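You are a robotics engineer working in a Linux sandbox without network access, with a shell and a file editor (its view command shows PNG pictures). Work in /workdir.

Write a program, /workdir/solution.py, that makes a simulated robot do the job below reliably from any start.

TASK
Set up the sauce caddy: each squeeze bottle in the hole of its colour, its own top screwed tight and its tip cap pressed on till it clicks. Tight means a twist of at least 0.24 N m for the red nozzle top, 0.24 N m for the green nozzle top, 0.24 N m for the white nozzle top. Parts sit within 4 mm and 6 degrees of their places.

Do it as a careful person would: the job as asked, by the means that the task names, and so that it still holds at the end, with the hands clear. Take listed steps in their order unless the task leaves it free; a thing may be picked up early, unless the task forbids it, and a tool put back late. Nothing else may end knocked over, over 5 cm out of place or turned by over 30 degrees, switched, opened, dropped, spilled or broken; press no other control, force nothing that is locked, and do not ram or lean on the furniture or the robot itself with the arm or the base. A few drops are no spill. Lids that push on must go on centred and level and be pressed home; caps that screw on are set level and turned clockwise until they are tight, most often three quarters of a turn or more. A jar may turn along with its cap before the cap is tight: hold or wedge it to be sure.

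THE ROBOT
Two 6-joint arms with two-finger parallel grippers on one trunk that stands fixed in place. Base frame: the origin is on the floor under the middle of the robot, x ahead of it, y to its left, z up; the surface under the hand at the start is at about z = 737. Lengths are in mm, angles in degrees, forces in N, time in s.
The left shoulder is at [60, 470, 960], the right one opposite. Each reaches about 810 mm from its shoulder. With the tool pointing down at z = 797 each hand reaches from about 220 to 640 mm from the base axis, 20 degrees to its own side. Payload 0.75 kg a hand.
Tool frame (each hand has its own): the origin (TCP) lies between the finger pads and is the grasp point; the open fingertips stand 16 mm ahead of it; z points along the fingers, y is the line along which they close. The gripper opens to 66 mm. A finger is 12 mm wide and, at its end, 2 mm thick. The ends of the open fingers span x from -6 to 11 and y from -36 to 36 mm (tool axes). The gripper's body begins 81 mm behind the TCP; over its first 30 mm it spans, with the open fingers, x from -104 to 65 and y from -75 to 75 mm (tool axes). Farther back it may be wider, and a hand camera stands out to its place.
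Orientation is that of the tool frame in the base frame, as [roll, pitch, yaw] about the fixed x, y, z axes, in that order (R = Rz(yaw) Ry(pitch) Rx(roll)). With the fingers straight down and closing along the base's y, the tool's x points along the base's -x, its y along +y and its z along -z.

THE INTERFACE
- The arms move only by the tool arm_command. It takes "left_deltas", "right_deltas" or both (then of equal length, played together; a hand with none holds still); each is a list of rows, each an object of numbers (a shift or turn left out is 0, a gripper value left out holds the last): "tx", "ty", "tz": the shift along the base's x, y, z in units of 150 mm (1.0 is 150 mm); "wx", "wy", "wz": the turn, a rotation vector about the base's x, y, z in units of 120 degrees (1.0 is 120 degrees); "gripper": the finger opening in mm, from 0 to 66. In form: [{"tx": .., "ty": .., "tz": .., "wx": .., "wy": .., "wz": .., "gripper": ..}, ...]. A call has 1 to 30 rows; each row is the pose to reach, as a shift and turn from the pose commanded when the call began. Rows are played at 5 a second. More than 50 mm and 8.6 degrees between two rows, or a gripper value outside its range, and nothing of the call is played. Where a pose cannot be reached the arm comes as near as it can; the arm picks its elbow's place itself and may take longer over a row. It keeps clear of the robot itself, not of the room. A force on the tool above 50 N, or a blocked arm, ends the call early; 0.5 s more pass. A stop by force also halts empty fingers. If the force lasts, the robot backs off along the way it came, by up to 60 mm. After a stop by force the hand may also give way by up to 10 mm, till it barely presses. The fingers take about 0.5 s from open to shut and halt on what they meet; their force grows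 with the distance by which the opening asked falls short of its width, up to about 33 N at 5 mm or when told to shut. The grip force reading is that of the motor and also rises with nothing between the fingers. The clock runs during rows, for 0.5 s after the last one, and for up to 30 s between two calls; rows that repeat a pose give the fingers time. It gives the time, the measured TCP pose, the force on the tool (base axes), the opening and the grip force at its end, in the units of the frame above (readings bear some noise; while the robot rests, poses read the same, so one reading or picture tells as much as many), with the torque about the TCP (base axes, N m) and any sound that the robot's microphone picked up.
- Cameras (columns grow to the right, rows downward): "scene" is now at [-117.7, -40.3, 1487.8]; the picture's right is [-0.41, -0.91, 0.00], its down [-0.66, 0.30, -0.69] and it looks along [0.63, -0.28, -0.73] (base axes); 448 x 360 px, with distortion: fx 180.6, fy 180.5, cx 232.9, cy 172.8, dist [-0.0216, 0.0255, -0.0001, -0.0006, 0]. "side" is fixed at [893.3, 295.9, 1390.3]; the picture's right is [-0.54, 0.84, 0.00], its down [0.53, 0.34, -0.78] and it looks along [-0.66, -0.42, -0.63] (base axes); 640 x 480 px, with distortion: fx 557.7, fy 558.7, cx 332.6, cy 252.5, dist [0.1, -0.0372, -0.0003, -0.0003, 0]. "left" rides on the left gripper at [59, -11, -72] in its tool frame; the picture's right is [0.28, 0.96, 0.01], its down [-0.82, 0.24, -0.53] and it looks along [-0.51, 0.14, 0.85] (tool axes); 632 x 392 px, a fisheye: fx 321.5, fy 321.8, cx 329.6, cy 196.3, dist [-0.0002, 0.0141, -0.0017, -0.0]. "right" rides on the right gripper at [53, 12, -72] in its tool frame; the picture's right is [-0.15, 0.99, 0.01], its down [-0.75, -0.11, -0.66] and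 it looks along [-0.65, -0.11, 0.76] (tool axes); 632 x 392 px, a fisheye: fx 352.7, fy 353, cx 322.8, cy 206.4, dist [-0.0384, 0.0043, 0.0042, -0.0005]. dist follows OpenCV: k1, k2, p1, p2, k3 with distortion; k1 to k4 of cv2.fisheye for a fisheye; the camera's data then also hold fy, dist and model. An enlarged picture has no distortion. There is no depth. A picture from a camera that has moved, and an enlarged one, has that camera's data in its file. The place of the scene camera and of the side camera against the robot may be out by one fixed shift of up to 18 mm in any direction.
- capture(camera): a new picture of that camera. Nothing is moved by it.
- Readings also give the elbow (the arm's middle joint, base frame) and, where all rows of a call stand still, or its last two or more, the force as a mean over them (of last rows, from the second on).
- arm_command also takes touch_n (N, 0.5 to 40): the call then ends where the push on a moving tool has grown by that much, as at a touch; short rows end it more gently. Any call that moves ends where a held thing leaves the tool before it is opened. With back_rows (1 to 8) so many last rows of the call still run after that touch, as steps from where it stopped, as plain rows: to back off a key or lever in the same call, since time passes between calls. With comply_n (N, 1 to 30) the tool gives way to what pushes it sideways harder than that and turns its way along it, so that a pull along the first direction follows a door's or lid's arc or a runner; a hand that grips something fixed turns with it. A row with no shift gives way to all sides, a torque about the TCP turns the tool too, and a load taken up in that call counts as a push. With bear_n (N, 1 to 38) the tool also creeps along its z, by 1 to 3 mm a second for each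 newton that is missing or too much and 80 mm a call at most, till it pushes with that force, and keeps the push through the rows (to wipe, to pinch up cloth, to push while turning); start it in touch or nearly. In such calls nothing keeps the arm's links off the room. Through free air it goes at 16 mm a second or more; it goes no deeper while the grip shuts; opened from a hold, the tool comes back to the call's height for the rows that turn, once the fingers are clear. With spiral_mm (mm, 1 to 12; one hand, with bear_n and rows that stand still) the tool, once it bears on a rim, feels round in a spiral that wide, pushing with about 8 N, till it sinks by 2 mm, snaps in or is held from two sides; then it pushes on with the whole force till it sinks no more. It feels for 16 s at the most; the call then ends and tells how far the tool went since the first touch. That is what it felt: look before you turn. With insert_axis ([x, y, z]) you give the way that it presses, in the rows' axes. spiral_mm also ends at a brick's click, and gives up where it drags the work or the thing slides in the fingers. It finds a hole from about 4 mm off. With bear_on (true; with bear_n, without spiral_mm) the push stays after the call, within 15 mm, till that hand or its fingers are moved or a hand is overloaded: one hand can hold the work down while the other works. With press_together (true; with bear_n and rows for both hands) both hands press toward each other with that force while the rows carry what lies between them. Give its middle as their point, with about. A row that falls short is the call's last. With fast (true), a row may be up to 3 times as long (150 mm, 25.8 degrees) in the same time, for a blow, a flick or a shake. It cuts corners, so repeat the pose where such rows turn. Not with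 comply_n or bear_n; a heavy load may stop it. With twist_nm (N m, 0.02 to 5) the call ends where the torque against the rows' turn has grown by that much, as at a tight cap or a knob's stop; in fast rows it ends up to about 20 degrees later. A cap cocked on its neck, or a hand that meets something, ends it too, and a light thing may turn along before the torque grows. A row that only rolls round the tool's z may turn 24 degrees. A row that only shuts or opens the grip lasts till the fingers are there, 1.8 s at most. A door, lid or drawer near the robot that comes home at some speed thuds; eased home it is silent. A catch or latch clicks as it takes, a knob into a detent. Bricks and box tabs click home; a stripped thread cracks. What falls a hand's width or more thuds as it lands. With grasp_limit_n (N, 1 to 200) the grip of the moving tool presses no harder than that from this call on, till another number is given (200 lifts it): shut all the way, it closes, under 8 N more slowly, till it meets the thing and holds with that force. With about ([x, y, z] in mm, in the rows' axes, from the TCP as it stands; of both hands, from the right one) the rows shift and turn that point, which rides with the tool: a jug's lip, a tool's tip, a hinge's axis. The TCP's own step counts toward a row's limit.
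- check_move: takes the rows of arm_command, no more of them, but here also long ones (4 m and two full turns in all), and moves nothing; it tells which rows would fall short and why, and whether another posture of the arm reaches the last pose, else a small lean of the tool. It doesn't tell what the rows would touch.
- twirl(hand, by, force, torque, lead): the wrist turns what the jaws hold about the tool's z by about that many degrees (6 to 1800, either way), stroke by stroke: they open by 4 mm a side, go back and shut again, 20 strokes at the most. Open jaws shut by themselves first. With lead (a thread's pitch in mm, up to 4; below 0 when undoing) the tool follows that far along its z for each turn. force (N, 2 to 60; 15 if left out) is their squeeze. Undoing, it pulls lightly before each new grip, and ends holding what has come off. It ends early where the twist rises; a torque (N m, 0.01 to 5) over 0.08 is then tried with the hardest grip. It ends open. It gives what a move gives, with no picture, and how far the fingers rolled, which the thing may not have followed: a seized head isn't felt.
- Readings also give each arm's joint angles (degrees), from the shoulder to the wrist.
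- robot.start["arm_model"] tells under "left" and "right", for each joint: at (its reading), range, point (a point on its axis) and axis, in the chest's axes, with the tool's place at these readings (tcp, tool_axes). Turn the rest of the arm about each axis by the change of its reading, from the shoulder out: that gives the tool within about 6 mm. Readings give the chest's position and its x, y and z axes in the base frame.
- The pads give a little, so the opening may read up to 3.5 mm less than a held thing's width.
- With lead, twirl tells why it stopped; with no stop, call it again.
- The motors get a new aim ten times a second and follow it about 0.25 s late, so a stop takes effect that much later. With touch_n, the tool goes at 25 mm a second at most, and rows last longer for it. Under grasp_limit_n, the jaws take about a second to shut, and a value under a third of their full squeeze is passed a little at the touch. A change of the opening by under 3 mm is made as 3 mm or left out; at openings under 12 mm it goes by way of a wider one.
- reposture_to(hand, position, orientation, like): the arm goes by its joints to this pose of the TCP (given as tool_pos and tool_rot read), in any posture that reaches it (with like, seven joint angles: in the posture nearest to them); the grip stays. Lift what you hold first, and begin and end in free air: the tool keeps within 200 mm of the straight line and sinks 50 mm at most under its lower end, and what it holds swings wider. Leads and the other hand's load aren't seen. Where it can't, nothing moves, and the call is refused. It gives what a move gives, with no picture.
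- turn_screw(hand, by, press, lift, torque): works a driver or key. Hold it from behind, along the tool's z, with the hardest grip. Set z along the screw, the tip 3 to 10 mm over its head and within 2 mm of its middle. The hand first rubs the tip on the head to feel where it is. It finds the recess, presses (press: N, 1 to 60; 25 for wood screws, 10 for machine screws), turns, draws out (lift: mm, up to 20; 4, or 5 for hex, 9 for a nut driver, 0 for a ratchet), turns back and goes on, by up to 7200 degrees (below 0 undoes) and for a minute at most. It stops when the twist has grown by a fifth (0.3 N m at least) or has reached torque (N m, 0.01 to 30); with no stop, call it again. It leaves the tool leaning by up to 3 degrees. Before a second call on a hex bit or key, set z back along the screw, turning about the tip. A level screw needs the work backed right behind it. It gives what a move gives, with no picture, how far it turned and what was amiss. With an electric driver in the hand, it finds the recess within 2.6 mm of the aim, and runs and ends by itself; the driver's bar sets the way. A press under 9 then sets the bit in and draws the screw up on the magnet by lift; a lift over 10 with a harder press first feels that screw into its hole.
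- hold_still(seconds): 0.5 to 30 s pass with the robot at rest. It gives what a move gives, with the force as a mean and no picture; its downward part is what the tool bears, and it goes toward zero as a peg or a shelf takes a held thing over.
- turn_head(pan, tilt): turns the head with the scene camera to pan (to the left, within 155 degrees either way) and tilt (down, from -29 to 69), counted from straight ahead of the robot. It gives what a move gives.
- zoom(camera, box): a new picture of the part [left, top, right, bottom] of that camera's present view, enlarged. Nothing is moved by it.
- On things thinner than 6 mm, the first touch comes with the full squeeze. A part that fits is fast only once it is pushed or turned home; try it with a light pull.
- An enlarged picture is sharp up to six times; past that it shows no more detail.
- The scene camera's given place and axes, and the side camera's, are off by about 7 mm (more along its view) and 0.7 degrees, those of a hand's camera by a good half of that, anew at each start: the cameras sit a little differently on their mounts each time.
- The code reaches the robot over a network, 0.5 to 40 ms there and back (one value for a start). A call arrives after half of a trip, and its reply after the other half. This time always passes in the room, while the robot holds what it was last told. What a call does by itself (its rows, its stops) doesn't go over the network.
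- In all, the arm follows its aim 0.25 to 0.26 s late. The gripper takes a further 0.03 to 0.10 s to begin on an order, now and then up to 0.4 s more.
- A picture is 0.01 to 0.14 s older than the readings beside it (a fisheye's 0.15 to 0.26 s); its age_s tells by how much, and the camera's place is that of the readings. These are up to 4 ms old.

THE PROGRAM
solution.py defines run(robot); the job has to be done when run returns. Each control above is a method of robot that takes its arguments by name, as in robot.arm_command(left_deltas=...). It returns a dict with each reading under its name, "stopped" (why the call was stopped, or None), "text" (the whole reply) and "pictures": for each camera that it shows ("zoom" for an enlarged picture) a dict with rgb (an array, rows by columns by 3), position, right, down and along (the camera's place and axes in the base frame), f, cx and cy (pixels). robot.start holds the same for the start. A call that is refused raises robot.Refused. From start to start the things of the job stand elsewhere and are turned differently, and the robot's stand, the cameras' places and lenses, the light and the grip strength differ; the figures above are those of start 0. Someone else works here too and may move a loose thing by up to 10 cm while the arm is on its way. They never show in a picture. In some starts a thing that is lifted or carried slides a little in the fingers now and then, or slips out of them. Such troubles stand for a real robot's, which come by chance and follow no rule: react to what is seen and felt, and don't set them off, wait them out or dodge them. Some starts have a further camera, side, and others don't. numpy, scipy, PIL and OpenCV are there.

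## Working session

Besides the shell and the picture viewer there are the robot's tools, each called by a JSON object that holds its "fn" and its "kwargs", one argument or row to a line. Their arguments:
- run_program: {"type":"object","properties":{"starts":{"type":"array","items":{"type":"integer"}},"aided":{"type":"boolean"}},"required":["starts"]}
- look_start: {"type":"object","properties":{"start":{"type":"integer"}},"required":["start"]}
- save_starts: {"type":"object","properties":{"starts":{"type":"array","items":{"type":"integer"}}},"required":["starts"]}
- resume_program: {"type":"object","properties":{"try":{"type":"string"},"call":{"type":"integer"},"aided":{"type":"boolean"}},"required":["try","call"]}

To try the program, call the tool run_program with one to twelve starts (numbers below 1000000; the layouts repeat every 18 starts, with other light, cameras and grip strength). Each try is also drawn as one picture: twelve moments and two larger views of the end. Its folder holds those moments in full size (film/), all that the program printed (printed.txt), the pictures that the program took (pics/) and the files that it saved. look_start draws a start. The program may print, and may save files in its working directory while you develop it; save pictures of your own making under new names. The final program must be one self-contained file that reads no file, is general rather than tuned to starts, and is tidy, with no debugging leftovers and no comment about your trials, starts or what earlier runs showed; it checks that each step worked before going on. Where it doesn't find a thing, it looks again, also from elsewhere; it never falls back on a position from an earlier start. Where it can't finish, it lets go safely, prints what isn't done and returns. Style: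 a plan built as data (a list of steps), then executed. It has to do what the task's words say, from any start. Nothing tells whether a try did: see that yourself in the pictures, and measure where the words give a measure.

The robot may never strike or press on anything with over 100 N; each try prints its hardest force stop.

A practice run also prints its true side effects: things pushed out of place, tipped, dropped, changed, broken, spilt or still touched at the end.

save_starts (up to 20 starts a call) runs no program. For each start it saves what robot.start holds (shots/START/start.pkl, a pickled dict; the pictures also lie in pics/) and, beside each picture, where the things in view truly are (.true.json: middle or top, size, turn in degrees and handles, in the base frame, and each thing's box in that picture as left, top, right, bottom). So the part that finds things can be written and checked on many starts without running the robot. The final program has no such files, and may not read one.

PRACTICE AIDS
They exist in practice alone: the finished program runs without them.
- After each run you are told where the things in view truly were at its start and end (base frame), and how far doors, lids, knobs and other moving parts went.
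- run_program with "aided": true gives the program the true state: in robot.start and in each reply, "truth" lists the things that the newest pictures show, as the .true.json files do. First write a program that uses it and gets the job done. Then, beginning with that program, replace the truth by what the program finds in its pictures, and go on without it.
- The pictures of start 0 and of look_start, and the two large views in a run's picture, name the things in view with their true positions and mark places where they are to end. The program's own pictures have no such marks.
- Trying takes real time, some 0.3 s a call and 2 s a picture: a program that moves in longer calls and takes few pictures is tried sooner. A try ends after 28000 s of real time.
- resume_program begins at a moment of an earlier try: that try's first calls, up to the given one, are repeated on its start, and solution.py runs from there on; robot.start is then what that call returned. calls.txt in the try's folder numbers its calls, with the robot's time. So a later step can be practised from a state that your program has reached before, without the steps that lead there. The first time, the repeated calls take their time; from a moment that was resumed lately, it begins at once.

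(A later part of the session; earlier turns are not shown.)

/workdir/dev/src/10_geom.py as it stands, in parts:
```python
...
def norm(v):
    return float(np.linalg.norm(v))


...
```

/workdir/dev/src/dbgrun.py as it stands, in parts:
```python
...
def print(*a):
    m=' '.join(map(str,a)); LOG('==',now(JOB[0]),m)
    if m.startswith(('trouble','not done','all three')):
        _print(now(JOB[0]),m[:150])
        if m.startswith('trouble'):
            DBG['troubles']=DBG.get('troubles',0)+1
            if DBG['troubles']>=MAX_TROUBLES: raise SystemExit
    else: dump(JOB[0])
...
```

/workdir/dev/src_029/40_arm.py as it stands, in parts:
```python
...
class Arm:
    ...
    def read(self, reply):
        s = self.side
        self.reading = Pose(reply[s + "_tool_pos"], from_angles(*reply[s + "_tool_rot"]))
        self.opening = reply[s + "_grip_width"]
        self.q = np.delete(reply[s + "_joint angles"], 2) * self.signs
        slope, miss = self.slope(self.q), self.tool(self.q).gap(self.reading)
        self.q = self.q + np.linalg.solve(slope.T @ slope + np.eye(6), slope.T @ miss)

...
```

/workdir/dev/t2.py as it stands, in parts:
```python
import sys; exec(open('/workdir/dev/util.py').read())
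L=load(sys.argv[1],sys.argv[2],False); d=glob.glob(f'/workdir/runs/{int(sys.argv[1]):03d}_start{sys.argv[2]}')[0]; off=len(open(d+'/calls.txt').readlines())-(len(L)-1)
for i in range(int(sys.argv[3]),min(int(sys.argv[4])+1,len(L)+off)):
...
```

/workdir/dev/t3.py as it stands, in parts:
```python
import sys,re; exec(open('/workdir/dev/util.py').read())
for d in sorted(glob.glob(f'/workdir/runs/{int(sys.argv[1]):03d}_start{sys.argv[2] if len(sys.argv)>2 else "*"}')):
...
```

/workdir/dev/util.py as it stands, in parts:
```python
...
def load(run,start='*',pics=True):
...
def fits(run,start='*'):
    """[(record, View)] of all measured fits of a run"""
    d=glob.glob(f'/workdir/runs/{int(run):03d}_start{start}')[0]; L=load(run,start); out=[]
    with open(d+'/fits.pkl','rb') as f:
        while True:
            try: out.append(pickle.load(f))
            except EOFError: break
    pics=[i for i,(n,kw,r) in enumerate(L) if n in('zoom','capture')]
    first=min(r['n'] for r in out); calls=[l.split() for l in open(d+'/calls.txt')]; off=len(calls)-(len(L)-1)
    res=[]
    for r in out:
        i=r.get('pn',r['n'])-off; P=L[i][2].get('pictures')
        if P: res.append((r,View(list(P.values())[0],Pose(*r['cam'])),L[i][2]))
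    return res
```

{"fn": "run_program", "kwargs": {
  "starts": [1,3,4,6,8,9,12,14,16,17],
  "aided": true
}}

```text
start 1: the program ran to its end; ended at 1624 s after 1012 calls; force stops 0; side effects: none; picture: runs/032_start1/film.png
truly, at the start (base frame, mm): wooden sauce caddy middle [532.0, 32.0, 780.0], turned -107.0 degrees; red squeeze bottle middle [445.0, 402.0, 813.0], turned -144.0 degrees; green squeeze bottle middle [620.0, 261.0, 813.0], turned -2.0 degrees; white squeeze bottle middle [370.0, 118.0, 813.0], turned 8.0 degrees; red nozzle top middle [316.0, -344.0, 771.0], turned -127.0 degrees; red tip cap middle [444.0, -285.0, 754.0], turned 18.0 degrees; green nozzle top middle [378.0, -3.0, 771.0], turned -90.0 degrees; green tip cap middle [343.0, -176.0, 754.0], turned 177.0 degrees; white nozzle top middle [620.0, -207.0, 767.0], turned -130.0 degrees; white tip cap middle [505.0, -247.0, 754.0], turned -17.0 degrees; yellow drying board middle [467.0, 31.0, 742.0], turned -93.0 degrees
truly, at the end (base frame, mm): wooden sauce caddy middle [531.0, 36.0, 780.0], turned -107.0 degrees; red squeeze bottle middle [567.0, 111.0, 821.0], turned -90.0 degrees; green squeeze bottle middle [542.0, 32.0, 821.0], turned -5.0 degrees; white squeeze bottle middle [515.0, -44.0, 821.0], turned 94.0 degrees; red nozzle top middle [567.0, 111.0, 898.0], turned 85.0 degrees; red tip cap middle [567.0, 111.0, 920.0], turned -23.0 degrees; green nozzle top middle [542.0, 32.0, 898.0], turned 108.0 degrees; green tip cap middle [542.0, 32.0, 920.0], turned -117.0 degrees; white nozzle top middle [515.0, -44.0, 898.0], turned 153.0 degrees; white tip cap middle [515.0, -44.0, 920.0], turned -22.0 degrees
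#127 t294 trouble: the green top is not where it should be
#952 t1514 trouble: the white bottle doesn't stand in its hole
#967 t1542 trouble: the white bottle is not where it should be
#982 t1569 trouble: the white bottle is not where it should be
#997 t1597 trouble: the white bottle is not where it should be
#1012 t1624 trouble: the white bottle is not where it should be
gave up

start 3: the program ran to its end; ended at 1535 s after 983 calls; force stops 0; side effects: none; picture: runs/032_start3/film.png
truly, at the start (base frame, mm): wooden sauce caddy middle [563.0, -18.0, 780.0], turned -90.0 degrees; red squeeze bottle middle [365.0, 23.0, 813.0], turned -132.0 degrees; green squeeze bottle middle [382.0, 320.0, 813.0], turned -135.0 degrees; white squeeze bottle middle [390.0, 134.0, 813.0], turned 5.0 degrees; red nozzle top middle [593.0, -296.0, 770.0], turned -13.0 degrees; red tip cap middle [583.0, -428.0, 754.0], turned 102.0 degrees; green nozzle top middle [387.0, -88.0, 770.0], turned 163.0 degrees; green tip cap middle [488.0, -280.0, 754.0], turned 121.0 degrees; white nozzle top middle [418.0, -221.0, 770.0], turned 10.0 degrees; white tip cap middle [360.0, -380.0, 754.0], turned 137.0 degrees; yellow drying board middle [491.0, -42.0, 742.0], turned -90.0 degrees
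truly, at the end (base frame, mm): wooden sauce caddy middle [561.0, -20.0, 780.0], turned -90.0 degrees; red squeeze bottle middle [570.0, 61.0, 821.0], turned -123.0 degrees; green squeeze bottle middle [571.0, -20.0, 821.0], turned -168.0 degrees; white squeeze bottle middle [572.0, -101.0, 821.0], turned 1.0 degrees; red nozzle top middle [570.0, 61.0, 897.0], turned -146.0 degrees; red tip cap middle [570.0, 61.0, 919.0], turned -55.0 degrees; green nozzle top middle [571.0, -20.0, 897.0], turned 9.0 degrees; green tip cap middle [571.0, -20.0, 919.0], turned -122.0 degrees; white nozzle top middle [572.0, -101.0, 897.0], turned -133.0 degrees; white tip cap middle [572.0, -101.0, 919.0], turned -114.0 degrees
#550 t875 trouble: the red cap is not where it should be
#983 t1535 all three bottles stand in the caddy, closed and capped

start 4: the program ran to its end; ended at 1495 s after 880 calls; force stops 0; side effects: none; picture: runs/032_start4/film.png
truly, at the start (base frame, mm): wooden sauce caddy middle [453.0, 301.0, 776.0], turned -72.0 degrees; red squeeze bottle middle [318.0, 264.0, 809.0], turned 78.0 degrees; green squeeze bottle middle [238.0, 264.0, 809.0], turned -120.0 degrees; white squeeze bottle middle [307.0, 153.0, 809.0], turned -131.0 degrees; red nozzle top middle [301.0, 22.0, 767.0], turned 93.0 degrees; red tip cap middle [606.0, -274.0, 750.0], turned -74.0 degrees; green nozzle top middle [385.0, -238.0, 767.0], turned -41.0 degrees; green tip cap middle [344.0, -218.0, 750.0], turned 87.0 degrees; white nozzle top middle [577.0, -127.0, 767.0], turned -153.0 degrees; white tip cap middle [305.0, -90.0, 750.0], turned -92.0 degrees; yellow drying board middle [418.0, 56.0, 738.0], turned -80.0 degrees; sauce caddy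 leaflet middle [708.0, 105.0, 866.0], turned -84.0 degrees
truly, at the end (base frame, mm): wooden sauce caddy middle [453.0, 302.0, 776.0], turned -72.0 degrees; red squeeze bottle middle [437.0, 382.0, 817.0], turned -17.0 degrees; green squeeze bottle middle [464.0, 304.0, 817.0], turned -123.0 degrees; white squeeze bottle middle [489.0, 227.0, 817.0], turned -7.0 degrees; red nozzle top middle [437.0, 382.0, 894.0], turned -76.0 degrees; red tip cap middle [437.0, 382.0, 916.0], turned 24.0 degrees; green nozzle top middle [464.0, 304.0, 894.0], turned -167.0 degrees; green tip cap middle [464.0, 304.0, 916.0], turned -12.0 degrees; white nozzle top middle [489.0, 227.0, 894.0], turned 171.0 degrees; white tip cap middle [489.0, 227.0, 916.0], turned 7.0 degrees
truly, parts that move: brown carton back bottom flap turns from 90 (shut) to 0 (open) degrees: 0 at the start, 0 to 0 on the way, 0 at the end
#880 t1495 all three bottles stand in the caddy, closed and capped

start 6: the program ran to its end; ended at 1828 s after 1161 calls; force stops 0; side effects: none; picture: runs/032_start6/film.png
truly, at the start (base frame, mm): wooden sauce caddy middle [485.0, 50.0, 784.0], turned -70.0 degrees; red squeeze bottle middle [299.0, 123.0, 817.0], turned 175.0 degrees; green squeeze bottle middle [342.0, -80.0, 817.0], turned -143.0 degrees; white squeeze bottle middle [274.0, 412.0, 817.0], turned 65.0 degrees; red nozzle top middle [479.0, -282.0, 774.0], turned -71.0 degrees; red tip cap middle [629.0, -244.0, 758.0], turned 51.0 degrees; green nozzle top middle [432.0, -89.0, 774.0], turned 12.0 degrees; green tip cap middle [349.0, -172.0, 758.0], turned -15.0 degrees; white nozzle top middle [592.0, -132.0, 774.0], turned 101.0 degrees; white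 tip cap middle [426.0, -216.0, 758.0], turned -129.0 degrees; yellow drying board middle [416.0, 52.0, 746.0], turned -75.0 degrees; sauce caddy leaflet middle [701.0, 201.0, 873.0], turned -87.0 degrees
truly, at the end (base frame, mm): wooden sauce caddy middle [434.0, 231.0, 784.0], turned -62.0 degrees; red squeeze bottle middle [441.0, 237.0, 825.0], turned -169.0 degrees; green squeeze bottle middle [555.0, 250.0, 768.0], turned 1.0 degrees; white squeeze bottle middle [483.0, 164.0, 825.0], turned 107.0 degrees; red nozzle top middle [441.0, 237.0, 901.0], turned 163.0 degrees; red tip cap middle [441.0, 237.0, 923.0], turned -11.0 degrees; green nozzle top middle [554.0, 326.0, 768.0], turned 1.0 degrees; green tip cap middle [554.0, 348.0, 768.0], turned 1.0 degrees; white nozzle top middle [483.0, 164.0, 901.0], turned 136.0 degrees; white tip cap middle [483.0, 164.0, 923.0], turned 63.0 degrees
#922 t1453 trouble: the white bottle doesn't go into its hole
#961 t1515 trouble: the caddy is not where it should be
#1006 t1565 trouble: the caddy is not in sight
#1066 t1669 trouble: the white bottle has slipped
#1079 t1686 trouble: the white bottle is not where it should be
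#1161 t1828 all three bottles stand in the caddy, closed and capped

start 8: the program ran to its end; ended at 1550 s after 916 calls; force stops 0; side effects: none; picture: runs/032_start8/film.png
truly, at the start (base frame, mm): wooden sauce caddy middle [501.0, 45.0, 783.0], turned -94.0 degrees; red squeeze bottle middle [321.0, 226.0, 816.0], turned 90.0 degrees; green squeeze bottle middle [387.0, 314.0, 816.0], turned -123.0 degrees; white squeeze bottle middle [353.0, 392.0, 816.0], turned -141.0 degrees; red nozzle top middle [306.0, -30.0, 773.0], turned -25.0 degrees; red tip cap middle [525.0, -140.0, 757.0], turned -144.0 degrees; green nozzle top middle [463.0, -195.0, 773.0], turned 0.0 degrees; green tip cap middle [540.0, -203.0, 757.0], turned 164.0 degrees; white nozzle top middle [292.0, 84.0, 773.0], turned 124.0 degrees; white tip cap middle [492.0, -286.0, 757.0], turned 106.0 degrees; yellow drying board middle [412.0, 69.0, 745.0], turned -89.0 degrees
truly, at the end (base frame, mm): wooden sauce caddy middle [500.0, 42.0, 783.0], turned -95.0 degrees; red squeeze bottle middle [518.0, 122.0, 824.0], turned 86.0 degrees; green squeeze bottle middle [511.0, 40.0, 824.0], turned -33.0 degrees; white squeeze bottle middle [503.0, -40.0, 824.0], turned -128.0 degrees; red nozzle top middle [518.0, 122.0, 900.0], turned -174.0 degrees; red tip cap middle [518.0, 122.0, 922.0], turned -89.0 degrees; green nozzle top middle [511.0, 40.0, 900.0], turned -139.0 degrees; green tip cap middle [511.0, 40.0, 922.0], turned -33.0 degrees; white nozzle top middle [503.0, -40.0, 900.0], turned -47.0 degrees; white tip cap middle [503.0, -40.0, 922.0], turned -151.0 degrees
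#328 t556 trouble: neither hand can get at the red cap
#916 t1550 all three bottles stand in the caddy, closed and capped

start 9: the program ran to its end; ended at 1669 s after 987 calls; force stops 0; side effects: none; picture: runs/032_start9/film.png
truly, at the start (base frame, mm): wooden sauce caddy middle [505.0, 67.0, 778.0], turned 91.0 degrees; red squeeze bottle middle [471.0, 459.0, 811.0], turned -159.0 degrees; green squeeze bottle middle [576.0, 328.0, 811.0], turned -51.0 degrees; white squeeze bottle middle [384.0, 181.0, 811.0], turned 55.0 degrees; red nozzle top middle [327.0, -104.0, 768.0], turned -77.0 degrees; red tip cap middle [362.0, 23.0, 752.0], turned -18.0 degrees; green nozzle top middle [407.0, -301.0, 768.0], turned 77.0 degrees; green tip cap middle [339.0, -264.0, 752.0], turned -102.0 degrees; white nozzle top middle [375.0, 65.0, 768.0], turned 8.0 degrees; white tip cap middle [547.0, -262.0, 752.0], turned -73.0 degrees; yellow drying board middle [450.0, 102.0, 740.0], turned -89.0 degrees
truly, at the end (base frame, mm): wooden sauce caddy middle [505.0, 67.0, 778.0], turned 91.0 degrees; red squeeze bottle middle [498.0, -14.0, 819.0], turned -165.0 degrees; green squeeze bottle middle [495.0, 67.0, 819.0], turned -77.0 degrees; white squeeze bottle middle [495.0, 148.0, 819.0], turned 140.0 degrees; red nozzle top middle [498.0, -14.0, 895.0], turned 96.0 degrees; red tip cap middle [498.0, -14.0, 917.0], turned -74.0 degrees; green nozzle top middle [495.0, 67.0, 895.0], turned -60.0 degrees; green tip cap middle [495.0, 67.0, 917.0], turned -73.0 degrees; white nozzle top middle [495.0, 148.0, 895.0], turned 146.0 degrees; white tip cap middle [495.0, 148.0, 917.0], turned 3.0 degrees
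#240 t404 trouble: the right arm can't reach that far
#987 t1668 all three bottles stand in the caddy, closed and capped

start 12: the program ran to its end; ended at 1458 s after 896 calls; force stops 0; side effects: none; picture: runs/032_start12/film.png
truly, at the start (base frame, mm): wooden sauce caddy middle [528.0, 75.0, 776.0], turned -77.0 degrees; red squeeze bottle middle [360.0, 171.0, 809.0], turned 30.0 degrees; green squeeze bottle middle [492.0, 341.0, 809.0], turned -10.0 degrees; white squeeze bottle middle [328.0, 365.0, 809.0], turned -141.0 degrees; red nozzle top middle [318.0, 39.0, 767.0], turned -155.0 degrees; red tip cap middle [337.0, -12.0, 750.0], turned -44.0 degrees; green nozzle top middle [358.0, -103.0, 767.0], turned 118.0 degrees; green tip cap middle [465.0, -250.0, 750.0], turned -106.0 degrees; white nozzle top middle [401.0, -193.0, 767.0], turned -179.0 degrees; white tip cap middle [578.0, -224.0, 750.0], turned 9.0 degrees; yellow drying board middle [439.0, 76.0, 738.0], turned -83.0 degrees
truly, at the end (base frame, mm): wooden sauce caddy middle [527.0, 75.0, 776.0], turned -77.0 degrees; red squeeze bottle middle [520.0, 157.0, 817.0], turned 101.0 degrees; green squeeze bottle middle [538.0, 76.0, 817.0], turned -54.0 degrees; white squeeze bottle middle [555.0, -3.0, 817.0], turned -144.0 degrees; red nozzle top middle [520.0, 157.0, 894.0], turned 60.0 degrees; red tip cap middle [520.0, 157.0, 916.0], turned -60.0 degrees; green nozzle top middle [538.0, 76.0, 894.0], turned -38.0 degrees; green tip cap middle [538.0, 76.0, 916.0], turned -85.0 degrees; white nozzle top middle [555.0, -3.0, 894.0], turned -22.0 degrees; white tip cap middle [555.0, -3.0, 916.0], turned -91.0 degrees
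#595 t1005 trouble: the red bottle has moved
#896 t1458 all three bottles stand in the caddy, closed and capped

start 14: the program ran to its end; ended at 1515 s after 938 calls; force stops 0; side effects: none; picture: runs/032_start14/film.png
truly, at the start (base frame, mm): wooden sauce caddy middle [533.0, -21.0, 773.0], turned 108.0 degrees; red squeeze bottle middle [343.0, 221.0, 806.0], turned 30.0 degrees; green squeeze bottle middle [378.0, 324.0, 806.0], turned 163.0 degrees; white squeeze bottle middle [464.0, 240.0, 806.0], turned -165.0 degrees; red nozzle top middle [373.0, 101.0, 764.0], turned -111.0 degrees; red tip cap middle [548.0, -296.0, 747.0], turned 160.0 degrees; green nozzle top middle [446.0, -265.0, 764.0], turned -41.0 degrees; green tip cap middle [625.0, -316.0, 747.0], turned 34.0 degrees; white nozzle top middle [441.0, -25.0, 764.0], turned 149.0 degrees; white tip cap middle [328.0, -68.0, 747.0], turned 55.0 degrees; yellow drying board middle [456.0, 24.0, 735.0], turned -79.0 degrees
truly, at the end (base frame, mm): wooden sauce caddy middle [531.0, -19.0, 773.0], turned 107.0 degrees; red squeeze bottle middle [546.0, -99.0, 814.0], turned -111.0 degrees; green squeeze bottle middle [522.0, -23.0, 814.0], turned 158.0 degrees; white squeeze bottle middle [496.0, 54.0, 814.0], turned 116.0 degrees; red nozzle top middle [546.0, -99.0, 891.0], turned 42.0 degrees; red tip cap middle [546.0, -99.0, 913.0], turned -116.0 degrees; green nozzle top middle [522.0, -23.0, 891.0], turned 169.0 degrees; green tip cap middle [522.0, -23.0, 913.0], turned -23.0 degrees; white nozzle top middle [496.0, 54.0, 891.0], turned -68.0 degrees; white tip cap middle [496.0, 54.0, 913.0], turned -68.0 degrees
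#938 t1515 all three bottles stand in the caddy, closed and capped

start 16: the program ran to its end; ended at 588 s after 250 calls; force stops 1, the hardest at 50 N; side effects: none; picture: runs/032_start16/film.png
truly, at the start (base frame, mm): wooden sauce caddy middle [493.0, 62.0, 779.0], turned -71.0 degrees; red squeeze bottle middle [309.0, 399.0, 812.0], turned 23.0 degrees; green squeeze bottle middle [293.0, 238.0, 812.0], turned 177.0 degrees; white squeeze bottle middle [323.0, 154.0, 812.0], turned 154.0 degrees; red nozzle top middle [528.0, -222.0, 770.0], turned -157.0 degrees; red tip cap middle [315.0, -94.0, 753.0], turned -28.0 degrees; green nozzle top middle [328.0, 59.0, 770.0], turned -70.0 degrees; green tip cap middle [581.0, -290.0, 753.0], turned 167.0 degrees; white nozzle top middle [552.0, -145.0, 770.0], turned -144.0 degrees; white tip cap middle [624.0, -195.0, 743.0], turned -148.0 degrees; yellow drying board middle [434.0, 76.0, 741.0], turned -86.0 degrees
truly, at the end (base frame, mm): wooden sauce caddy middle [493.0, 62.0, 779.0], turned -71.0 degrees; red squeeze bottle middle [309.0, 399.0, 812.0], turned 23.0 degrees; green squeeze bottle middle [361.0, -106.0, 812.0], turned 87.0 degrees; white squeeze bottle middle [458.0, 341.0, 812.0], turned 179.0 degrees; red nozzle top middle [492.0, -296.0, 770.0], turned -155.0 degrees; red tip cap middle [415.0, -300.0, 753.0], turned 30.0 degrees; green nozzle top middle [475.0, -283.0, 792.0], turned -71.0 degrees; green tip cap middle [581.0, -289.0, 753.0], turned 77.0 degrees; white nozzle top middle [552.0, -145.0, 770.0], turned -144.0 degrees; white tip cap middle [624.0, -195.0, 743.0], turned -148.0 degrees; yellow drying board middle [434.0, 76.0,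 741.0], turned -86.0 degrees
#124 t322 trouble: the green top is not where it should be
#138 t349 trouble: the green top is not where it should be
#188 t446 trouble: the green top is not where it should be
#209 t486 trouble: the red top is not where it should be
#230 t538 trouble: the red top is nowhere to be seen
#250 t588 trouble: the red top is nowhere to be seen
gave up

start 17: the program ran to its end; ended at 1407 s after 892 calls; force stops 0; side effects: none; picture: runs/032_start17/film.png
truly, at the start (base frame, mm): wooden sauce caddy middle [513.0, -151.0, 779.0], turned -100.0 degrees; red squeeze bottle middle [518.0, 111.0, 812.0], turned -179.0 degrees; green squeeze bottle middle [517.0, 268.0, 812.0], turned 151.0 degrees; white squeeze bottle middle [364.0, -44.0, 812.0], turned 146.0 degrees; red nozzle top middle [391.0, -161.0, 770.0], turned -160.0 degrees; red tip cap middle [232.0, -340.0, 753.0], turned 154.0 degrees; green nozzle top middle [490.0, -392.0, 770.0], turned -125.0 degrees; green tip cap middle [326.0, -332.0, 753.0], turned 168.0 degrees; white nozzle top middle [251.0, -426.0, 770.0], turned 176.0 degrees; white tip cap middle [276.0, -363.0, 753.0], turned 130.0 degrees; yellow drying board middle [431.0, -124.0, 741.0], turned -104.0 degrees; brown carton back bottom flap middle [330.0, -115.0, 605.0], turned to 0.0 degrees (shut 90.0, open 0.0); sauce caddy leaflet middle [748.0, -219.0, 869.0], turned -94.0 degrees
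truly, at the end (base frame, mm): wooden sauce caddy middle [508.0, -151.0, 779.0], turned -100.0 degrees; red squeeze bottle middle [534.0, -73.0, 820.0], turned 122.0 degrees; green squeeze bottle middle [518.0, -152.0, 820.0], turned 85.0 degrees; white squeeze bottle middle [505.0, -232.0, 820.0], turned -129.0 degrees; red nozzle top middle [534.0, -73.0, 897.0], turned 42.0 degrees; red tip cap middle [534.0, -73.0, 919.0], turned -153.0 degrees; green nozzle top middle [518.0, -152.0, 897.0], turned 72.0 degrees; green tip cap middle [518.0, -152.0, 919.0], turned -120.0 degrees; white nozzle top middle [505.0, -232.0, 897.0], turned -98.0 degrees; white tip cap middle [505.0, -232.0, 919.0], turned -162.0 degrees
truly, parts that move: brown carton back bottom flap turns from 90 (shut) to 0 (open) degrees: 0 at the start, 0 to 0 on the way, 0 at the end
#77 t172 trouble: the green bottle has moved
#892 t1407 all three bottles stand in the caddy, closed and capped
```

```bash
cd /workdir
cat dev/lg.sh; dev/lg.sh 32 6 845 1010 | cut -c1-210
```

```text
#!/bin/bash
# lg.sh RUN START [from] [to] [a]: the log between call numbers; a = with fits
f=$(ls -d /workdir/runs/$(printf %03d $1)_start$2)/log.txt
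awk -v a=${3:-0} -v b=${4:-99999} '{ if (match($0,/#[0-9]+/)) n=substr($0,RSTART+1,RLENGTH-1)+0; if (n>=a && n<=b) print }' $f | grep -v checkpoint | if [ "$5" = a ]; then cat; else grep -v "settle\|travel\|^        err\| ok 0\.\|push F\|roll [0-9] \|roll 12 "; fi | sed 's/  */ /g; s/\[ /[/g' | cut -c1-${W:-170}
 #847 arm_command None ['heard: snap']
 #848 t1340 push -> F 23 clicks 3
 #852 t1343 sits_on -> True white cap [0.1 0.1 36.5] lean 0.1 (<37.7)
== #852 t1343 put the white bottle into its hole
 #853 t1349 let_go white bottle at [-94.7 -113.7 2.2] lean 2.1 q[-60. 53. 93. 9. -50. -7.]
 #857 t1352 take white bottle right c8 q[39. 22. 117. 67. 33. -107.] tilt 40
 #867 t1381 take -> width 51.2
 #869 t1382 check_hold -> white bottle slid 2.6 mid [13.7 -0.4 14.2] ax [-0.62 -0.01 -0.78] w51.2
 #871 t1388 check_hold -> white bottle slid 3.0 mid [13.3 -0.3 13.6] ax [-0.64 -0. -0.77] w51.2
 #875 t1393 check_hold -> white bottle slid 0.2 mid [13.3 -0.3 13.6] ax [-0.64 -0. -0.77] w51.2
 #878 t1398 check_hold -> white bottle slid 0.4 mid [13.3 -0.3 13.6] ax [-0.64 -0. -0.77] w51.2
 v189 #879 right caddy FAIL 0.00 n6 s-1.0 moved [0. 0. 0. 0. 0. 0.] d188 0.1s
 #884 t1406 trace short by [0.2 -7.3 -24.6 -2. 1.7 -0.5] F [-5.9, -7.6, 21.5] hole [-8.9 5.7 6.6] lean 2.6
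 #885 t1406 check_hold -> white bottle slid 3.6 mid [12.8 -0.9 14.2] ax [-0.65 0.02 -0.76] w51.2
 #889 t1410 check_hold -> white bottle slid 2.7 mid [12.6 -0.8 13.9] ax [-0.66 0.01 -0.75] w51.2
 #892 t1415 check_hold -> white bottle slid 6.1 mid [12.4 -1. 14.2] ax [-0.63 0.03 -0.78] w51.2
 v194 #893 right caddy FAIL 0.00 n6 s-1.0 moved [0. 0. 0. 0. 0. 0.] d184 0.1s
 #897 t1423 trace short by [-5.4 -3.1 -24.6 -1.8 1.7 0.7] F [-3.3, -5.1, 15.4] hole [-2.8 9.4 6.7] lean 2.4
 #898 t1423 check_hold -> white bottle slid 2.4 mid [12.2 -1.2 14.3] ax [-0.62 0.04 -0.78] w51.2
 #902 t1427 check_hold -> white bottle slid 4.1 mid [12.4 -1. 14.3] ax [-0.64 0.02 -0.77] w51.2
 #905 t1431 check_hold -> white bottle slid 1.1 mid [12.3 -1.1 14.3] ax [-0.63 0.03 -0.77] w51.2
 v199 #906 right caddy FAIL 0.00 n7 s-1.0 moved [0. 0. 0. 0. 0. 0.] d184 0.0s
 #908 t1437 trace short by [-3.4 -2.4 -24.3 -1.9 1.8 0.2] F [-6.0, -6.0, 17.6] hole [-2.8 7.5 6.4] lean 2.7
 #909 t1437 check_hold -> white bottle slid 2.3 mid [12.6 -1. 14.4] ax [-0.65 0.02 -0.76] w51.2
 #913 t1441 check_hold -> white bottle slid 0.2 mid [12.5 -1. 14.3] ax [-0.65 0.02 -0.76] w51.2
 #916 t1445 check_hold -> white bottle slid 7.4 mid [13.1 -0.4 13.3] ax [-0.68 -0. -0.73] w51.2
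 v204 #917 right caddy FAIL 0.00 n7 s-1.0 moved [0. 0. 0. 0. 0. 0.] d183 0.1s
 #921 t1453 trace short by [-3.2 -4.6 -23.5 -1.7 1.7 0. ] F [-7.6, -7.1, 14.0] hole [-4.7 7.9 5.6] lean 2.7
 #922 t1453 check_hold -> white bottle slid 4.1 mid [12.9 -0.9 14.1] ax [-0.67 0.02 -0.74] w51.2
== #922 t1453 trouble: the white bottle doesn't go into its hole
 #923 t1453 check_hold -> white bottle slid 2.7 mid [12.7 -1. 14.2] ax [-0.66 0.03 -0.75] w51.2
 #928 t1464 let_go white bottle at [-82.5 -62.6 2. ] lean 0.2 q[42. 28. 106. 66. 35. -99.]
 v210 #946 scene caddy FAIL 0.36 n242 s-1.0 moved [-3.3 2.8 0.7 0.2 -0.1 -0.5] d911 0.2s
 #946 t1480 seek -> caddy True [452. 140. 805.] err [6. -0.8 2.6] tilt 0/0.0
 v212 #946 scene red bottle FAIL 0.14 n300 s-1.0 moved [1.8 0.7 0.9 0.1 0.3 -0.6] d872 0.3s
 #946 t1480 seek -> red bottle False False False
== #946 t1480 put the white bottle into its hole
 #946 t1480 take white bottle right c10 q[41. 29. 103. 58. 40. -103.] tilt 40
 #953 t1503 take -> width 51.8
 #955 t1505 check_hold -> white bottle slid 2.1 mid [14.7 0.2 15.3] ax [-0.63 -0.01 -0.77] w51.8
 #957 t1511 check_hold -> white bottle slid 2.4 mid [14.2 -0.1 15. ] ax [-0.63 0.01 -0.78] w51.8
 v218 #960 right caddy FAIL 0.31 n72 s-1.0 moved [-1.4 -2.7 -2.6 -0.7 -0.3 1. ] d268 0.3s
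 v219 #961 right caddy FAIL 0.36 n73 s-1.0 moved [-0.8 -6.1 -2.5 -1.4 -0.1 1.7] d265 0.3s
== #961 t1515 trouble: the caddy is not where it should be
 #969 t1517 seek -> caddy False False False
 #970 t1517 check_hold -> white bottle slid 0.6 mid [14. -0.2 15.1] ax [-0.63 0.01 -0.78] w51.8
 #975 t1527 let_go white bottle at [-49.6 -92.5 1.4] lean 0.3 q[35. 32. 97. 54. 50. -105.]
 #990 t1540 seek -> caddy False False False
 v223 #990 scene red bottle FAIL 0.21 n342 s-1.0 moved [3.9 3.7 -0.8 -1. 0.2 -0.1] d875 0.4s
 #990 t1540 seek -> red bottle False False False
 v224 #990 scene green bottle FAIL 0.72 n342 s6.1 moved [24.8 9.6 -0. -0.1 0.8 -0.9] d892 0.3s
 #990 t1540 seek -> green bottle False False False
 #998 t1552 seek -> caddy False False False
 v226 #998 scene red bottle FAIL 0.22 n342 s-1.0 moved [7.5 -3.6 1.3 8.3 3.5 -10.8] d888 0.3s
 #998 t1552 seek -> red bottle False False False
 v227 #998 scene green bottle FAIL 0.71 n345 s6.2 moved [25.1 10.5 1. -0.1 0.9 -0.6] d903 0.3s
 #998 t1552 seek -> green bottle False False False
 #1006 t1565 seek -> caddy False False False
 v229 #1006 scene red bottle FAIL 0.20 n342 s-1.0 moved [3.4 1.8 -0.6 -0. -1.2 0.1] d871 0.3s
 #1006 t1565 seek -> red bottle False False False
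 v230 #1006 scene green bottle FAIL 0.72 n342 s5.6 moved [24.4 8.6 0.2 -0.3 0.9 -0.7] d892 0.4s
 #1006 t1565 seek -> green bottle False False False
== #1006 t1565 trouble: the caddy is not in sight
```

View /workdir/runs/032_start6/film.png

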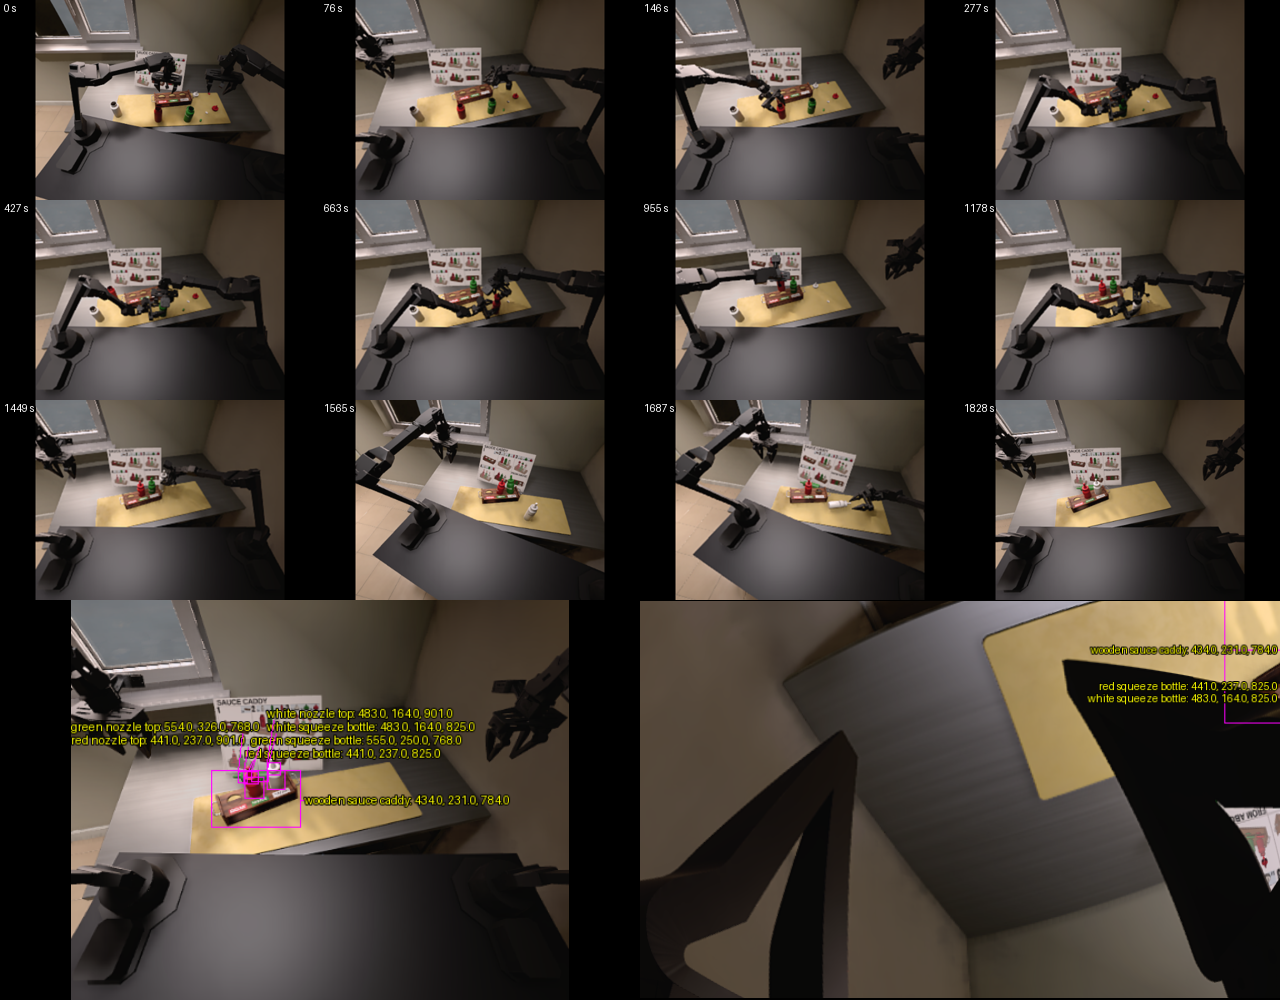

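```bash
cd /workdir; cat > dev/t4.py <<'E'
"""t4.py RUN START 'name part' [mm]: when a thing truly moved"""
import sys; exec(open('/workdir/dev/util.py').read())
L=load(sys.argv[1],sys.argv[2],False); last=None; th=float(sys.argv[4]) if len(sys.argv)>4 else 3
d=glob.glob(f'/workdir/runs/{int(sys.argv[1]):03d}_start{sys.argv[2]}')[0]; off=len(open(d+'/calls.txt').readlines())-(len(L)-1); j=0
for i,(n,kw,r) in enumerate(L):
    for t in r.get('truth') or []:
        if sys.argv[3] in t['name'] and 'centre' in t:
            if last is None or norm(np.subtract(t['centre'],last))>th: print('#%d-%d'%(j+off,i+off),n,[k for k in kw if 'deltas' in k],t['centre'],t['yaw'],t.get('tilt')); last=t['centre']
            j=i
E
python3 dev/t4.py 32 6 'wooden'; grep "caddy" runs/032_start6/log.txt | head -24 | cut -c1-150
```

```text
#0-0 start [] [485.0, 50.0, 784.0] -70.0 0
#101-102 arm_command ['right_deltas'] [458.0, 121.0, 784.0] -70.0 0
#603-604 arm_command ['left_deltas'] [454.0, 123.0, 784.0] -70.0 0
#879-880 arm_command ['right_deltas'] [453.0, 127.0, 784.0] -70.0 0
#882-883 arm_command ['right_deltas'] [450.0, 130.0, 784.0] -70.0 0
#907-908 arm_command ['right_deltas'] [451.0, 133.0, 784.0] -69.0 0
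#924-925 arm_command ['right_deltas'] [446.0, 141.0, 784.0] -70.0 0
#955-956 arm_command ['right_deltas'] [474.0, 150.0, 784.0] -60.0 0
#1043-1044 arm_command ['right_deltas'] [474.0, 184.0, 784.0] -54.0 0
#1046-1047 arm_command ['right_deltas'] [452.0, 188.0, 784.0] -61.0 0
#1062-1063 arm_command ['right_deltas'] [436.0, 189.0, 793.0] -63.0 11
#1069-1070 arm_command ['right_deltas'] [434.0, 214.0, 784.0] -63.0 0
#1070-1071 arm_command ['right_deltas'] [434.0, 231.0, 784.0] -62.0 0
    v001 #10 scene caddy ok 0.80 n296 s0.8 moved [-6.4 -0.6  7.   0.6 -0.2 -0.1] d914 0.2s
  #10 t10 seek -> caddy True [499.  53. 800.] err [14.2  2.5 -2. ] tilt 0/0.1
    v010 #14 left caddy ok 0.82 n201 s1.5 moved [-4.2 17.5  1.   0.1  1.6  3.1] d276 0.5s
    v012 #18 left caddy ok 0.78 n268 s1.3 moved [-4.8 -2.9  0.9 -0.5  1.  -0.5] d275 0.4s
    v013 #20 left caddy ok 0.85 n226 s1.2 moved [ 0.9  1.   0.9  0.  -0.1 -0.1] d277 0.3s
    v014 #24 right caddy ok 0.81 n223 s1.2 moved [-11.7  -1.   -2.7   0.9   3.   -1.7] d282 0.4s
    v016 #28 right caddy ok 0.84 n156 s1.7 moved [-6.6 -2.2 -4.8 -0.6  0.8  0.9] d282 0.3s
    v017 #30 right caddy ok 0.85 n206 s1.1 moved [ 0.3 -0.7  0.4  0.1  0.2  0.1] d283 0.3s
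    v018 #39 scene caddy ok 0.80 n296 s0.6 moved [-2.1 -0.4  2.4  0.   0.3  0.2] d914 0.2s
    v077 #310 left caddy ok 0.46 n119 s2.9 moved [ 0.4 -5.   0.8 -0.5  0.2 -0.4] d220 0.3s
    v080 #315 left caddy ok 0.53 n53 s1.5 moved [ 0.9 -1.3 -0.5 -0.1  0.1 -0.3] d146 0.3s
    v084 #324 left caddy ok 0.47 n118 s1.3 moved [-1.3 -0.6  0.3  0.3  0.   0.5] d161 0.3s
    v133 #597 left caddy ok 0.50 n166 s1.2 moved [-1.1 -0.2  0.3 -0.3 -0.  -0.4] d252 0.3s
    v136 #602 left caddy FAIL 0.26 n26 s-1.0 moved [-0.3 -0.2  0.2 -0.2 -0.  -0.3] d177 0.3s
    v140 #611 left caddy FAIL 0.37 n102 s-1.0 moved [-1.2  0.2  0.3  0.2 -0.   0.8] d192 0.3s
    v186 #874 right caddy ok 0.75 n72 s1.3 moved [-2.1  0.1 -0.1  0.3 -0.2  0.4] d248 0.3s
    v189 #879 right caddy FAIL 0.00 n6 s-1.0 moved [0. 0. 0. 0. 0. 0.] d188 0.1s
    v191 #888 right caddy ok 0.64 n82 s3.9 moved [-3.1  3.7  1.8 -0.2  0.6  0.7] d222 0.3s
    v194 #893 right caddy FAIL 0.00 n6 s-1.0 moved [0. 0. 0. 0. 0. 0.] d184 0.1s
    v196 #901 right caddy ok 0.79 n75 s3.1 moved [-0.9  3.2  0.9 -0.2  0.3  0.8] d230 0.3s
    v199 #906 right caddy FAIL 0.00 n7 s-1.0 moved [0. 0. 0. 0. 0. 0.] d184 0.0s
    v201 #912 right caddy ok 0.77 n77 s2.2 moved [ 0.7  1.7  1.7 -0.2  0.2  0.4] d225 0.3s
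    v204 #917 right caddy FAIL 0.00 n7 s-1.0 moved [0. 0. 0. 0. 0. 0.] d183 0.1s
    v210 #946 scene caddy FAIL 0.36 n242 s-1.0 moved [-3.3  2.8  0.7  0.2 -0.1 -0.5] d911 0.2s
```

```bash
cd /workdir; python3 dev/t4.py 32 16 'green nozzle'; python3 dev/t4.py 32 16 'red nozzle'; dev/lg.sh 32 16 100 215 a | grep -v "scene .* ok\|travel" | cut -c1-200
```

```text
#0-0 start [] [328.0, 59.0, 770.0] -70.0 0
#108-109 arm_command ['right_deltas'] [330.0, 63.0, 803.0] -70.0 1
#110-111 arm_command ['right_deltas'] [476.0, -297.0, 804.0] -66.0 1
#111-112 arm_command ['right_deltas'] [481.0, -294.0, 803.0] -66.0 2
#113-114 arm_command ['right_deltas'] [480.0, -287.0, 795.0] -72.0 40
#117-118 arm_command ['right_deltas'] [476.0, -288.0, 795.0] -71.0 40
#119-120 arm_command ['right_deltas'] [475.0, -283.0, 792.0] -71.0 38
#0-0 start [] [528.0, -222.0, 770.0] -157.0 0
#49-50 arm_command ['right_deltas'] [484.0, -302.0, 770.0] -156.0 0
#111-112 arm_command ['right_deltas'] [492.0, -298.0, 770.0] -157.0 0
 v042 #100 right green top ok 0.87 n164 s0.5 moved [0.3 -0.8 -0.3 -0.2 -0.2 -7.9] d130 0.4s
 err [2.9 2.1 1.9] tilt 0/0.3
 settle right (1.0, 1.2, 1.5) [-2.4 -1.4 -5.5] -> [-0.4 0.9 0.8 -0.3 0.1 0.3] in 5 miss 1.2
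 #108 t301 take -> width 44.6
 v043 #110 right green top ok 0.80 n166 s0.2 moved [-0.3 -0.3 0.1 0.3 0.3 -0. ] d75 0.4s
 err [3.7 1.7 2.1] tilt 1/1.3
 #110 t303 check_hold -> green top slid 0.8 mid [9.4 0.1 -4.5] ax [0.34 0. -0.94] w44.5
 v044 #113 right green top ok 0.81 n167 s0.6 moved [-0.1 0.1 -0.1 -0.4 -1. -12. ] d75 0.4s
 err [4. 0.1 3.6] tilt 2/1.9
 #113 t310 check_hold -> green top slid 1.6 mid [9.5 0.1 -4.4] ax [0.36 0. -0.93] w44.6
 settle right (4, 2, 1.5) [-9.7 -2.9 -10.4] -> [-5.5 -1.2 -10.2 -0.4 1.3 -0.3] in 4 miss 5.4
 #119 arm_command stopped in row 3 (right hand): the force on the tool passed its limit at 50 N (the readings are from after the stop); the commanded pose is now the meas
 #119 t319 let_go green top at [48.6 -293.7 13.9] lean 1.2 q[15. 43. 83. 17. 66. 49.]
 #120 arm_command None ['stops so far: 1, the hardest at 50 N']
 v045 #121 right green top FAIL 0.36 n174 s-1.0 moved [-0.3 2.1 3.2 0.4 2.2 15.4] d73 0.4s
 err [12.9 -10.9 -5.1] tilt 38/1.6
 #122 arm_command None ['stops so far: 1, the hardest at 50 N']
 v046 #123 right green top FAIL 0.35 n164 s-1.0 moved [-1.2 0.2 0.2 -0.2 0.7 0.7] d153 0.3s
 err [13.1 -10.9 -19.6] tilt 38/0.0
 v047 #124 right green top FAIL 0.34 n164 s-1.0 moved [-2. 8.4 1.1 2.6 0.1 14. ] d153 0.4s
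 err [13.1 -10.9 -19.6] tilt 38/0.0
== #124 t322 trouble: the green top is not where it should be
 #125 arm_command None ['stops so far: 1, the hardest at 50 N']
 #126 arm_command None ['stops so far: 1, the hardest at 50 N']
 #127 arm_command None ['stops so far: 1, the hardest at 50 N']
 #128 turn_head None ['stops so far: 1, the hardest at 50 N']
 v052 #135 scene red top FAIL 0.09 n196 s-1.0 moved [-0.3 1.5 0. -8. 2.6 12.5] d988 0.2s
 #135 t332 seek -> red top False False False
 v053 #135 scene green top FAIL 0.41 n206 s6.4 moved [-1.4 -0.8 2.2 1.7 -14. -3.2] d990 0.1s
 #135 t332 seek -> green top True [498. -293. 772.] err [22.7 -10.4 -19.6] tilt 38/0.0
== #135 t332 prepare the green top and cap
 #136 arm_command None ['stops so far: 1, the hardest at 50 N']
 #137 arm_command None ['stops so far: 1, the hardest at 50 N']
 v058 #138 right green top FAIL 0.39 n204 s-1.0 moved [1.9 2.1 -1.6 1.7 0.8 -3.9] d170 0.3s
 v059 #138 right green top FAIL 0.40 n204 s-1.0 moved [-0.7 -0.3 1.1 1. -0.7 -0.1] d170 0.3s
== #138 t349 trouble: the green top is not where it should be
 #139 arm_command None ['stops so far: 1, the hardest at 50 N']
 #140 arm_command None ['stops so far: 1, the hardest at 50 N']
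 #141 arm_command None ['stops so far: 1, the hardest at 50 N']
 #142 turn_head None ['stops so far: 1, the hardest at 50 N']
 v064 #149 scene red top FAIL 0.08 n196 s-1.0 moved [0.1 -0.5 0. -8. 2.4 15.2] d988 0.1s
 #149 t358 seek -> red top False False False
 #149 t358 seek -> green top True [497. -294. 773.] err [21.9 -10.7 -18.9] tilt 38/0.4
== #149 t358 prepare the green top and cap
 #150 arm_command None ['stops so far: 1, the hardest at 50 N']
 #151 arm_command None ['stops so far: 1, the hardest at 50 N']
 v070 #152 right green top ok 0.43 n204 s0.2 moved [-0.2 0. 0. -0.1 -0. 0. ] d171 0.3s
 #152 t375 inspect -> green top [496. -295. 773.] ax [-0. 0. 1.]
== #152 t375 stand the green bottle at a work place
 #152 t375 take green bottle left c11 q[-62. 27. 108. 30. 76. 32.] tilt 40
 #153 arm_command None ['stops so far: 1, the hardest at 50 N']
 #154 arm_command None ['stops so far: 1, the hardest at 50 N']
 #155 arm_command None ['stops so far: 1, the hardest at 50 N']
 v071 #156 left green bottle ok 0.86 n210 s1.2 moved [1.6 0.3 -1.1 -0.3 -0.1 3.3] d160 0.4s
 err [3.8 2. 3.3] tilt 0/0.5
 #157 arm_command None ['stops so far: 1, the hardest at 50 N']
 #158 arm_command None ['stops so far: 1, the hardest at 50 N']
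 #159 arm_command None ['stops so far: 1, the hardest at 50 N']
 settle left (1.0, 1.2, 1.5) [-0.2 4.8 -1.5] -> [-0.3 0.2 0.6 -0.5 0.2 0.3] in 2 miss 0.8
 #160 arm_command None ['stops so far: 1, the hardest at 50 N']
 #161 arm_command None ['stops so far: 1, the hardest at 50 N']
 #161 t398 take -> width 51.1
 #162 arm_command None ['stops so far: 1, the hardest at 50 N']
 v072 #163 left green bottle ok 0.85 n140 s0.5 moved [0.7 -0.3 0.7 0.1 -0.2 1.8] d107 0.4s
 err [4. 2.2 2.6] tilt 0/0.8
 #163 t400 check_hold -> green bottle slid 1.5 mid [-11.1 0.3 14.1] ax [0.65 -0. -0.76] w51.1
 #164 arm_command None ['stops so far: 1, the hardest at 50 N']
 v073 #165 left green bottle ok 0.83 n140 s0.1 moved [-0.1 0.1 0. 0. 0.1 1.9] d107 0.3s
 err [1.8 2.4 2.7] tilt 0/0.4
 #165 t405 check_hold -> green bottle slid 0.2 mid [-11.2 0.3 14. ] ax [0.65 -0. -0.76] w51.1
 #166 arm_command None ['stops so far: 1, the hardest at 50 N']
 settle left (4, 2, 1.5) [0.3 -2.1 -0.3] -> [0.3 -2.1 -0.3 -0.3 0. -0. ] in 0 miss 0.6
 #167 arm_command None ['stops so far: 1, the hardest at 50 N']
 #167 t408 let_go green bottle at [-76.7 -103.9 0.7] lean 0.3 q[-70. 54. 57. 39. 50. 107.]
 #168 arm_command None ['stops so far: 1, the hardest at 50 N']
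 v074 #169 left green bottle ok 0.86 n122 s0.3 moved [0.3 0.3 0.1 -0.3 0.3 4.5] d105 0.3s
 err [2.8 2.3 3.3] tilt 0/0.3
 #170 arm_command None ['stops so far: 1, the hardest at 50 N']
 v075 #171 left green bottle ok 0.80 n210 s0.7 moved [-0.3 0.6 0.2 -0.1 -0.4 -6.1] d161 0.4s
 err [2.6 2.7 2.7] tilt 0/0.2
== #171 t411 hold the green bottle
 #171 t411 take green bottle left c1 q[-54. 56. 88. 32. -54. -18.] tilt 86
 #172 arm_command None ['stops so far: 1, the hardest at 50 N']
 #173 arm_command None ['stops so far: 1, the hardest at 50 N']
 #174 arm_command None ['stops so far: 1, the hardest at 50 N']
 v076 #175 left green bottle ok 0.87 n109 s1.1 moved [1. -0.5 -1.5 0.5 0.2 0. ] d135 0.3s
 err [3.3 2.2 2.4] tilt 0/0.3
 #176 arm_command None ['stops so far: 1, the hardest at 50 N']
 #177 arm_command None ['stops so far: 1, the hardest at 50 N']
 #178 arm_command None ['stops so far: 1, the hardest at 50 N']
 #179 arm_command None ['stops so far: 1, the hardest at 50 N']
 #180 arm_command None ['stops so far: 1, the hardest at 50 N']
 #181 arm_command None ['stops so far: 1, the hardest at 50 N']
 settle left (1.0, 1.2, 1.5) [0.5 -3.4 -1.3] -> [-0.4 0.9 0.4 -1.3 -0.2 0.3] in 5 miss 1.3
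 #182 arm_command None ['stops so far: 1, the hardest at 50 N']
 #183 arm_command None ['stops so far: 1, the hardest at 50 N']
 #183 t436 take -> width 51.2
 v077 #184 left green bottle ok 0.87 n93 s0.5 moved [0.9 0. -0.3 -0.6 0.2 -1.2] d87 0.4s
 err [3.1 2.3 2.2] tilt 0/0.3
 #184 t436 check_hold -> green bottle slid 1.5 mid [10.6 -0.3 3.8] ax [-1. 0. -0.1] w51.2
== #184 t436 set the green top on
 #184 t436 take green top right c28 q[22. 40. 89. -0. 52. 12.] tilt 0
 #185 arm_command None ['stops so far: 1, the hardest at 50 N']
 #186 arm_command None ['stops so far: 1, the hardest at 50 N']
 v078 #187 right green top FAIL 0.40 n202 s-1.0 moved [-0.6 0.4 -0.6 0.7 -0.6 -0.1] d127 0.3s
 err [20.9 -12.1 -19.1] tilt 38/0.1
 v079 #188 right green top FAIL 0.40 n200 s-1.0 moved [-8.9 -7.6 -1.6 1. -4.1 -7.8] d127 0.4s
 err [20.9 -12.1 -19.1] tilt 38/0.1
== #188 t446 trouble: the green top is not where it should be
 #189 arm_command None ['stops so far: 1, the hardest at 50 N']
 #190 arm_command None ['stops so far: 1, the hardest at 50 N']
 #191 arm_command None ['stops so far: 1, the hardest at 50 N']
 v080 #192 left green bottle ok 0.87 n93 s0.0 moved [0. -0. -0. -0. -0. 0.] d87 0.4s
 err [3.2 2.3 2.1] tilt 0/0.3
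 #192 t454 check_hold -> green bottle slid 0.1 mid [10.6 -0.2 3.8] ax [-1. 0. -0.1] w51.2
 #192 t454 let_go green bottle at [-75.9 -104.1 -0.2] lean 0.6 q[-53. 55. 88. 30. -51. -19.]
 #193 arm_command None ['stops so far: 1, the hardest at 50 N']
 v081 #194 left green bottle ok 0.88 n101 s0.2 moved [-0.3 -0.1 -0.3 0.1 -0.3 -1.4] d87 0.4s
 err [2.9 2.2 1.9] tilt 0/0.3
 #195 arm_command None ['stops so far: 1, the hardest at 50 N']
 #196 arm_command None ['stops so far: 1, the hardest at 50 N']
 #197 arm_command None ['stops so far: 1, the hardest at 50 N']
 #198 arm_command None ['stops so far: 1, the hardest at 50 N']
 #199 turn_head None ['stops so far: 1, the hardest at 50 N']
 v086 #206 scene red top FAIL 0.09 n196 s-1.0 moved [0.3 1.6 -0.1 0. -0. -0. ] d988 0.2s
 #206 t468 seek -> red top False False False
 v087 #206 scene green top FAIL 0.42 n206 s6.4 moved [-2.1 0.8 2. -0.2 -13. 0. ] d995 0.1s
 #206 t468 seek -> green top True [506. -300. 773.] err [31. -16.8 -18.8] tilt 38/0.0
== #206 t468 prepare the red top and cap
 #207 arm_command None ['stops so far: 1, the hardest at 50 N']
 #208 arm_command None ['stops so far: 1, the hardest at 50 N']
 v092 #209 right red top FAIL 0.29 n197 s-1.0 moved [-2.1 -19.9 0.2 0.4 0.5 -3.4] d168 0.3s
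 v093 #209 right red top FAIL 0.23 n206 s-1.0 moved [-0.8 -7.1 -2.5 -2.1 0.5 0. ] d168 0.3s
== #209 t486 trouble: the red top is not where it should be
 #210 arm_command None ['stops so far: 1, the hardest at 50 N']
 #211 arm_command None ['stops so far: 1, the hardest at 50 N']
 #212 arm_command None ['stops so far: 1, the hardest at 50 N']
 #213 turn_head None ['stops so far: 1, the hardest at 50 N']
```

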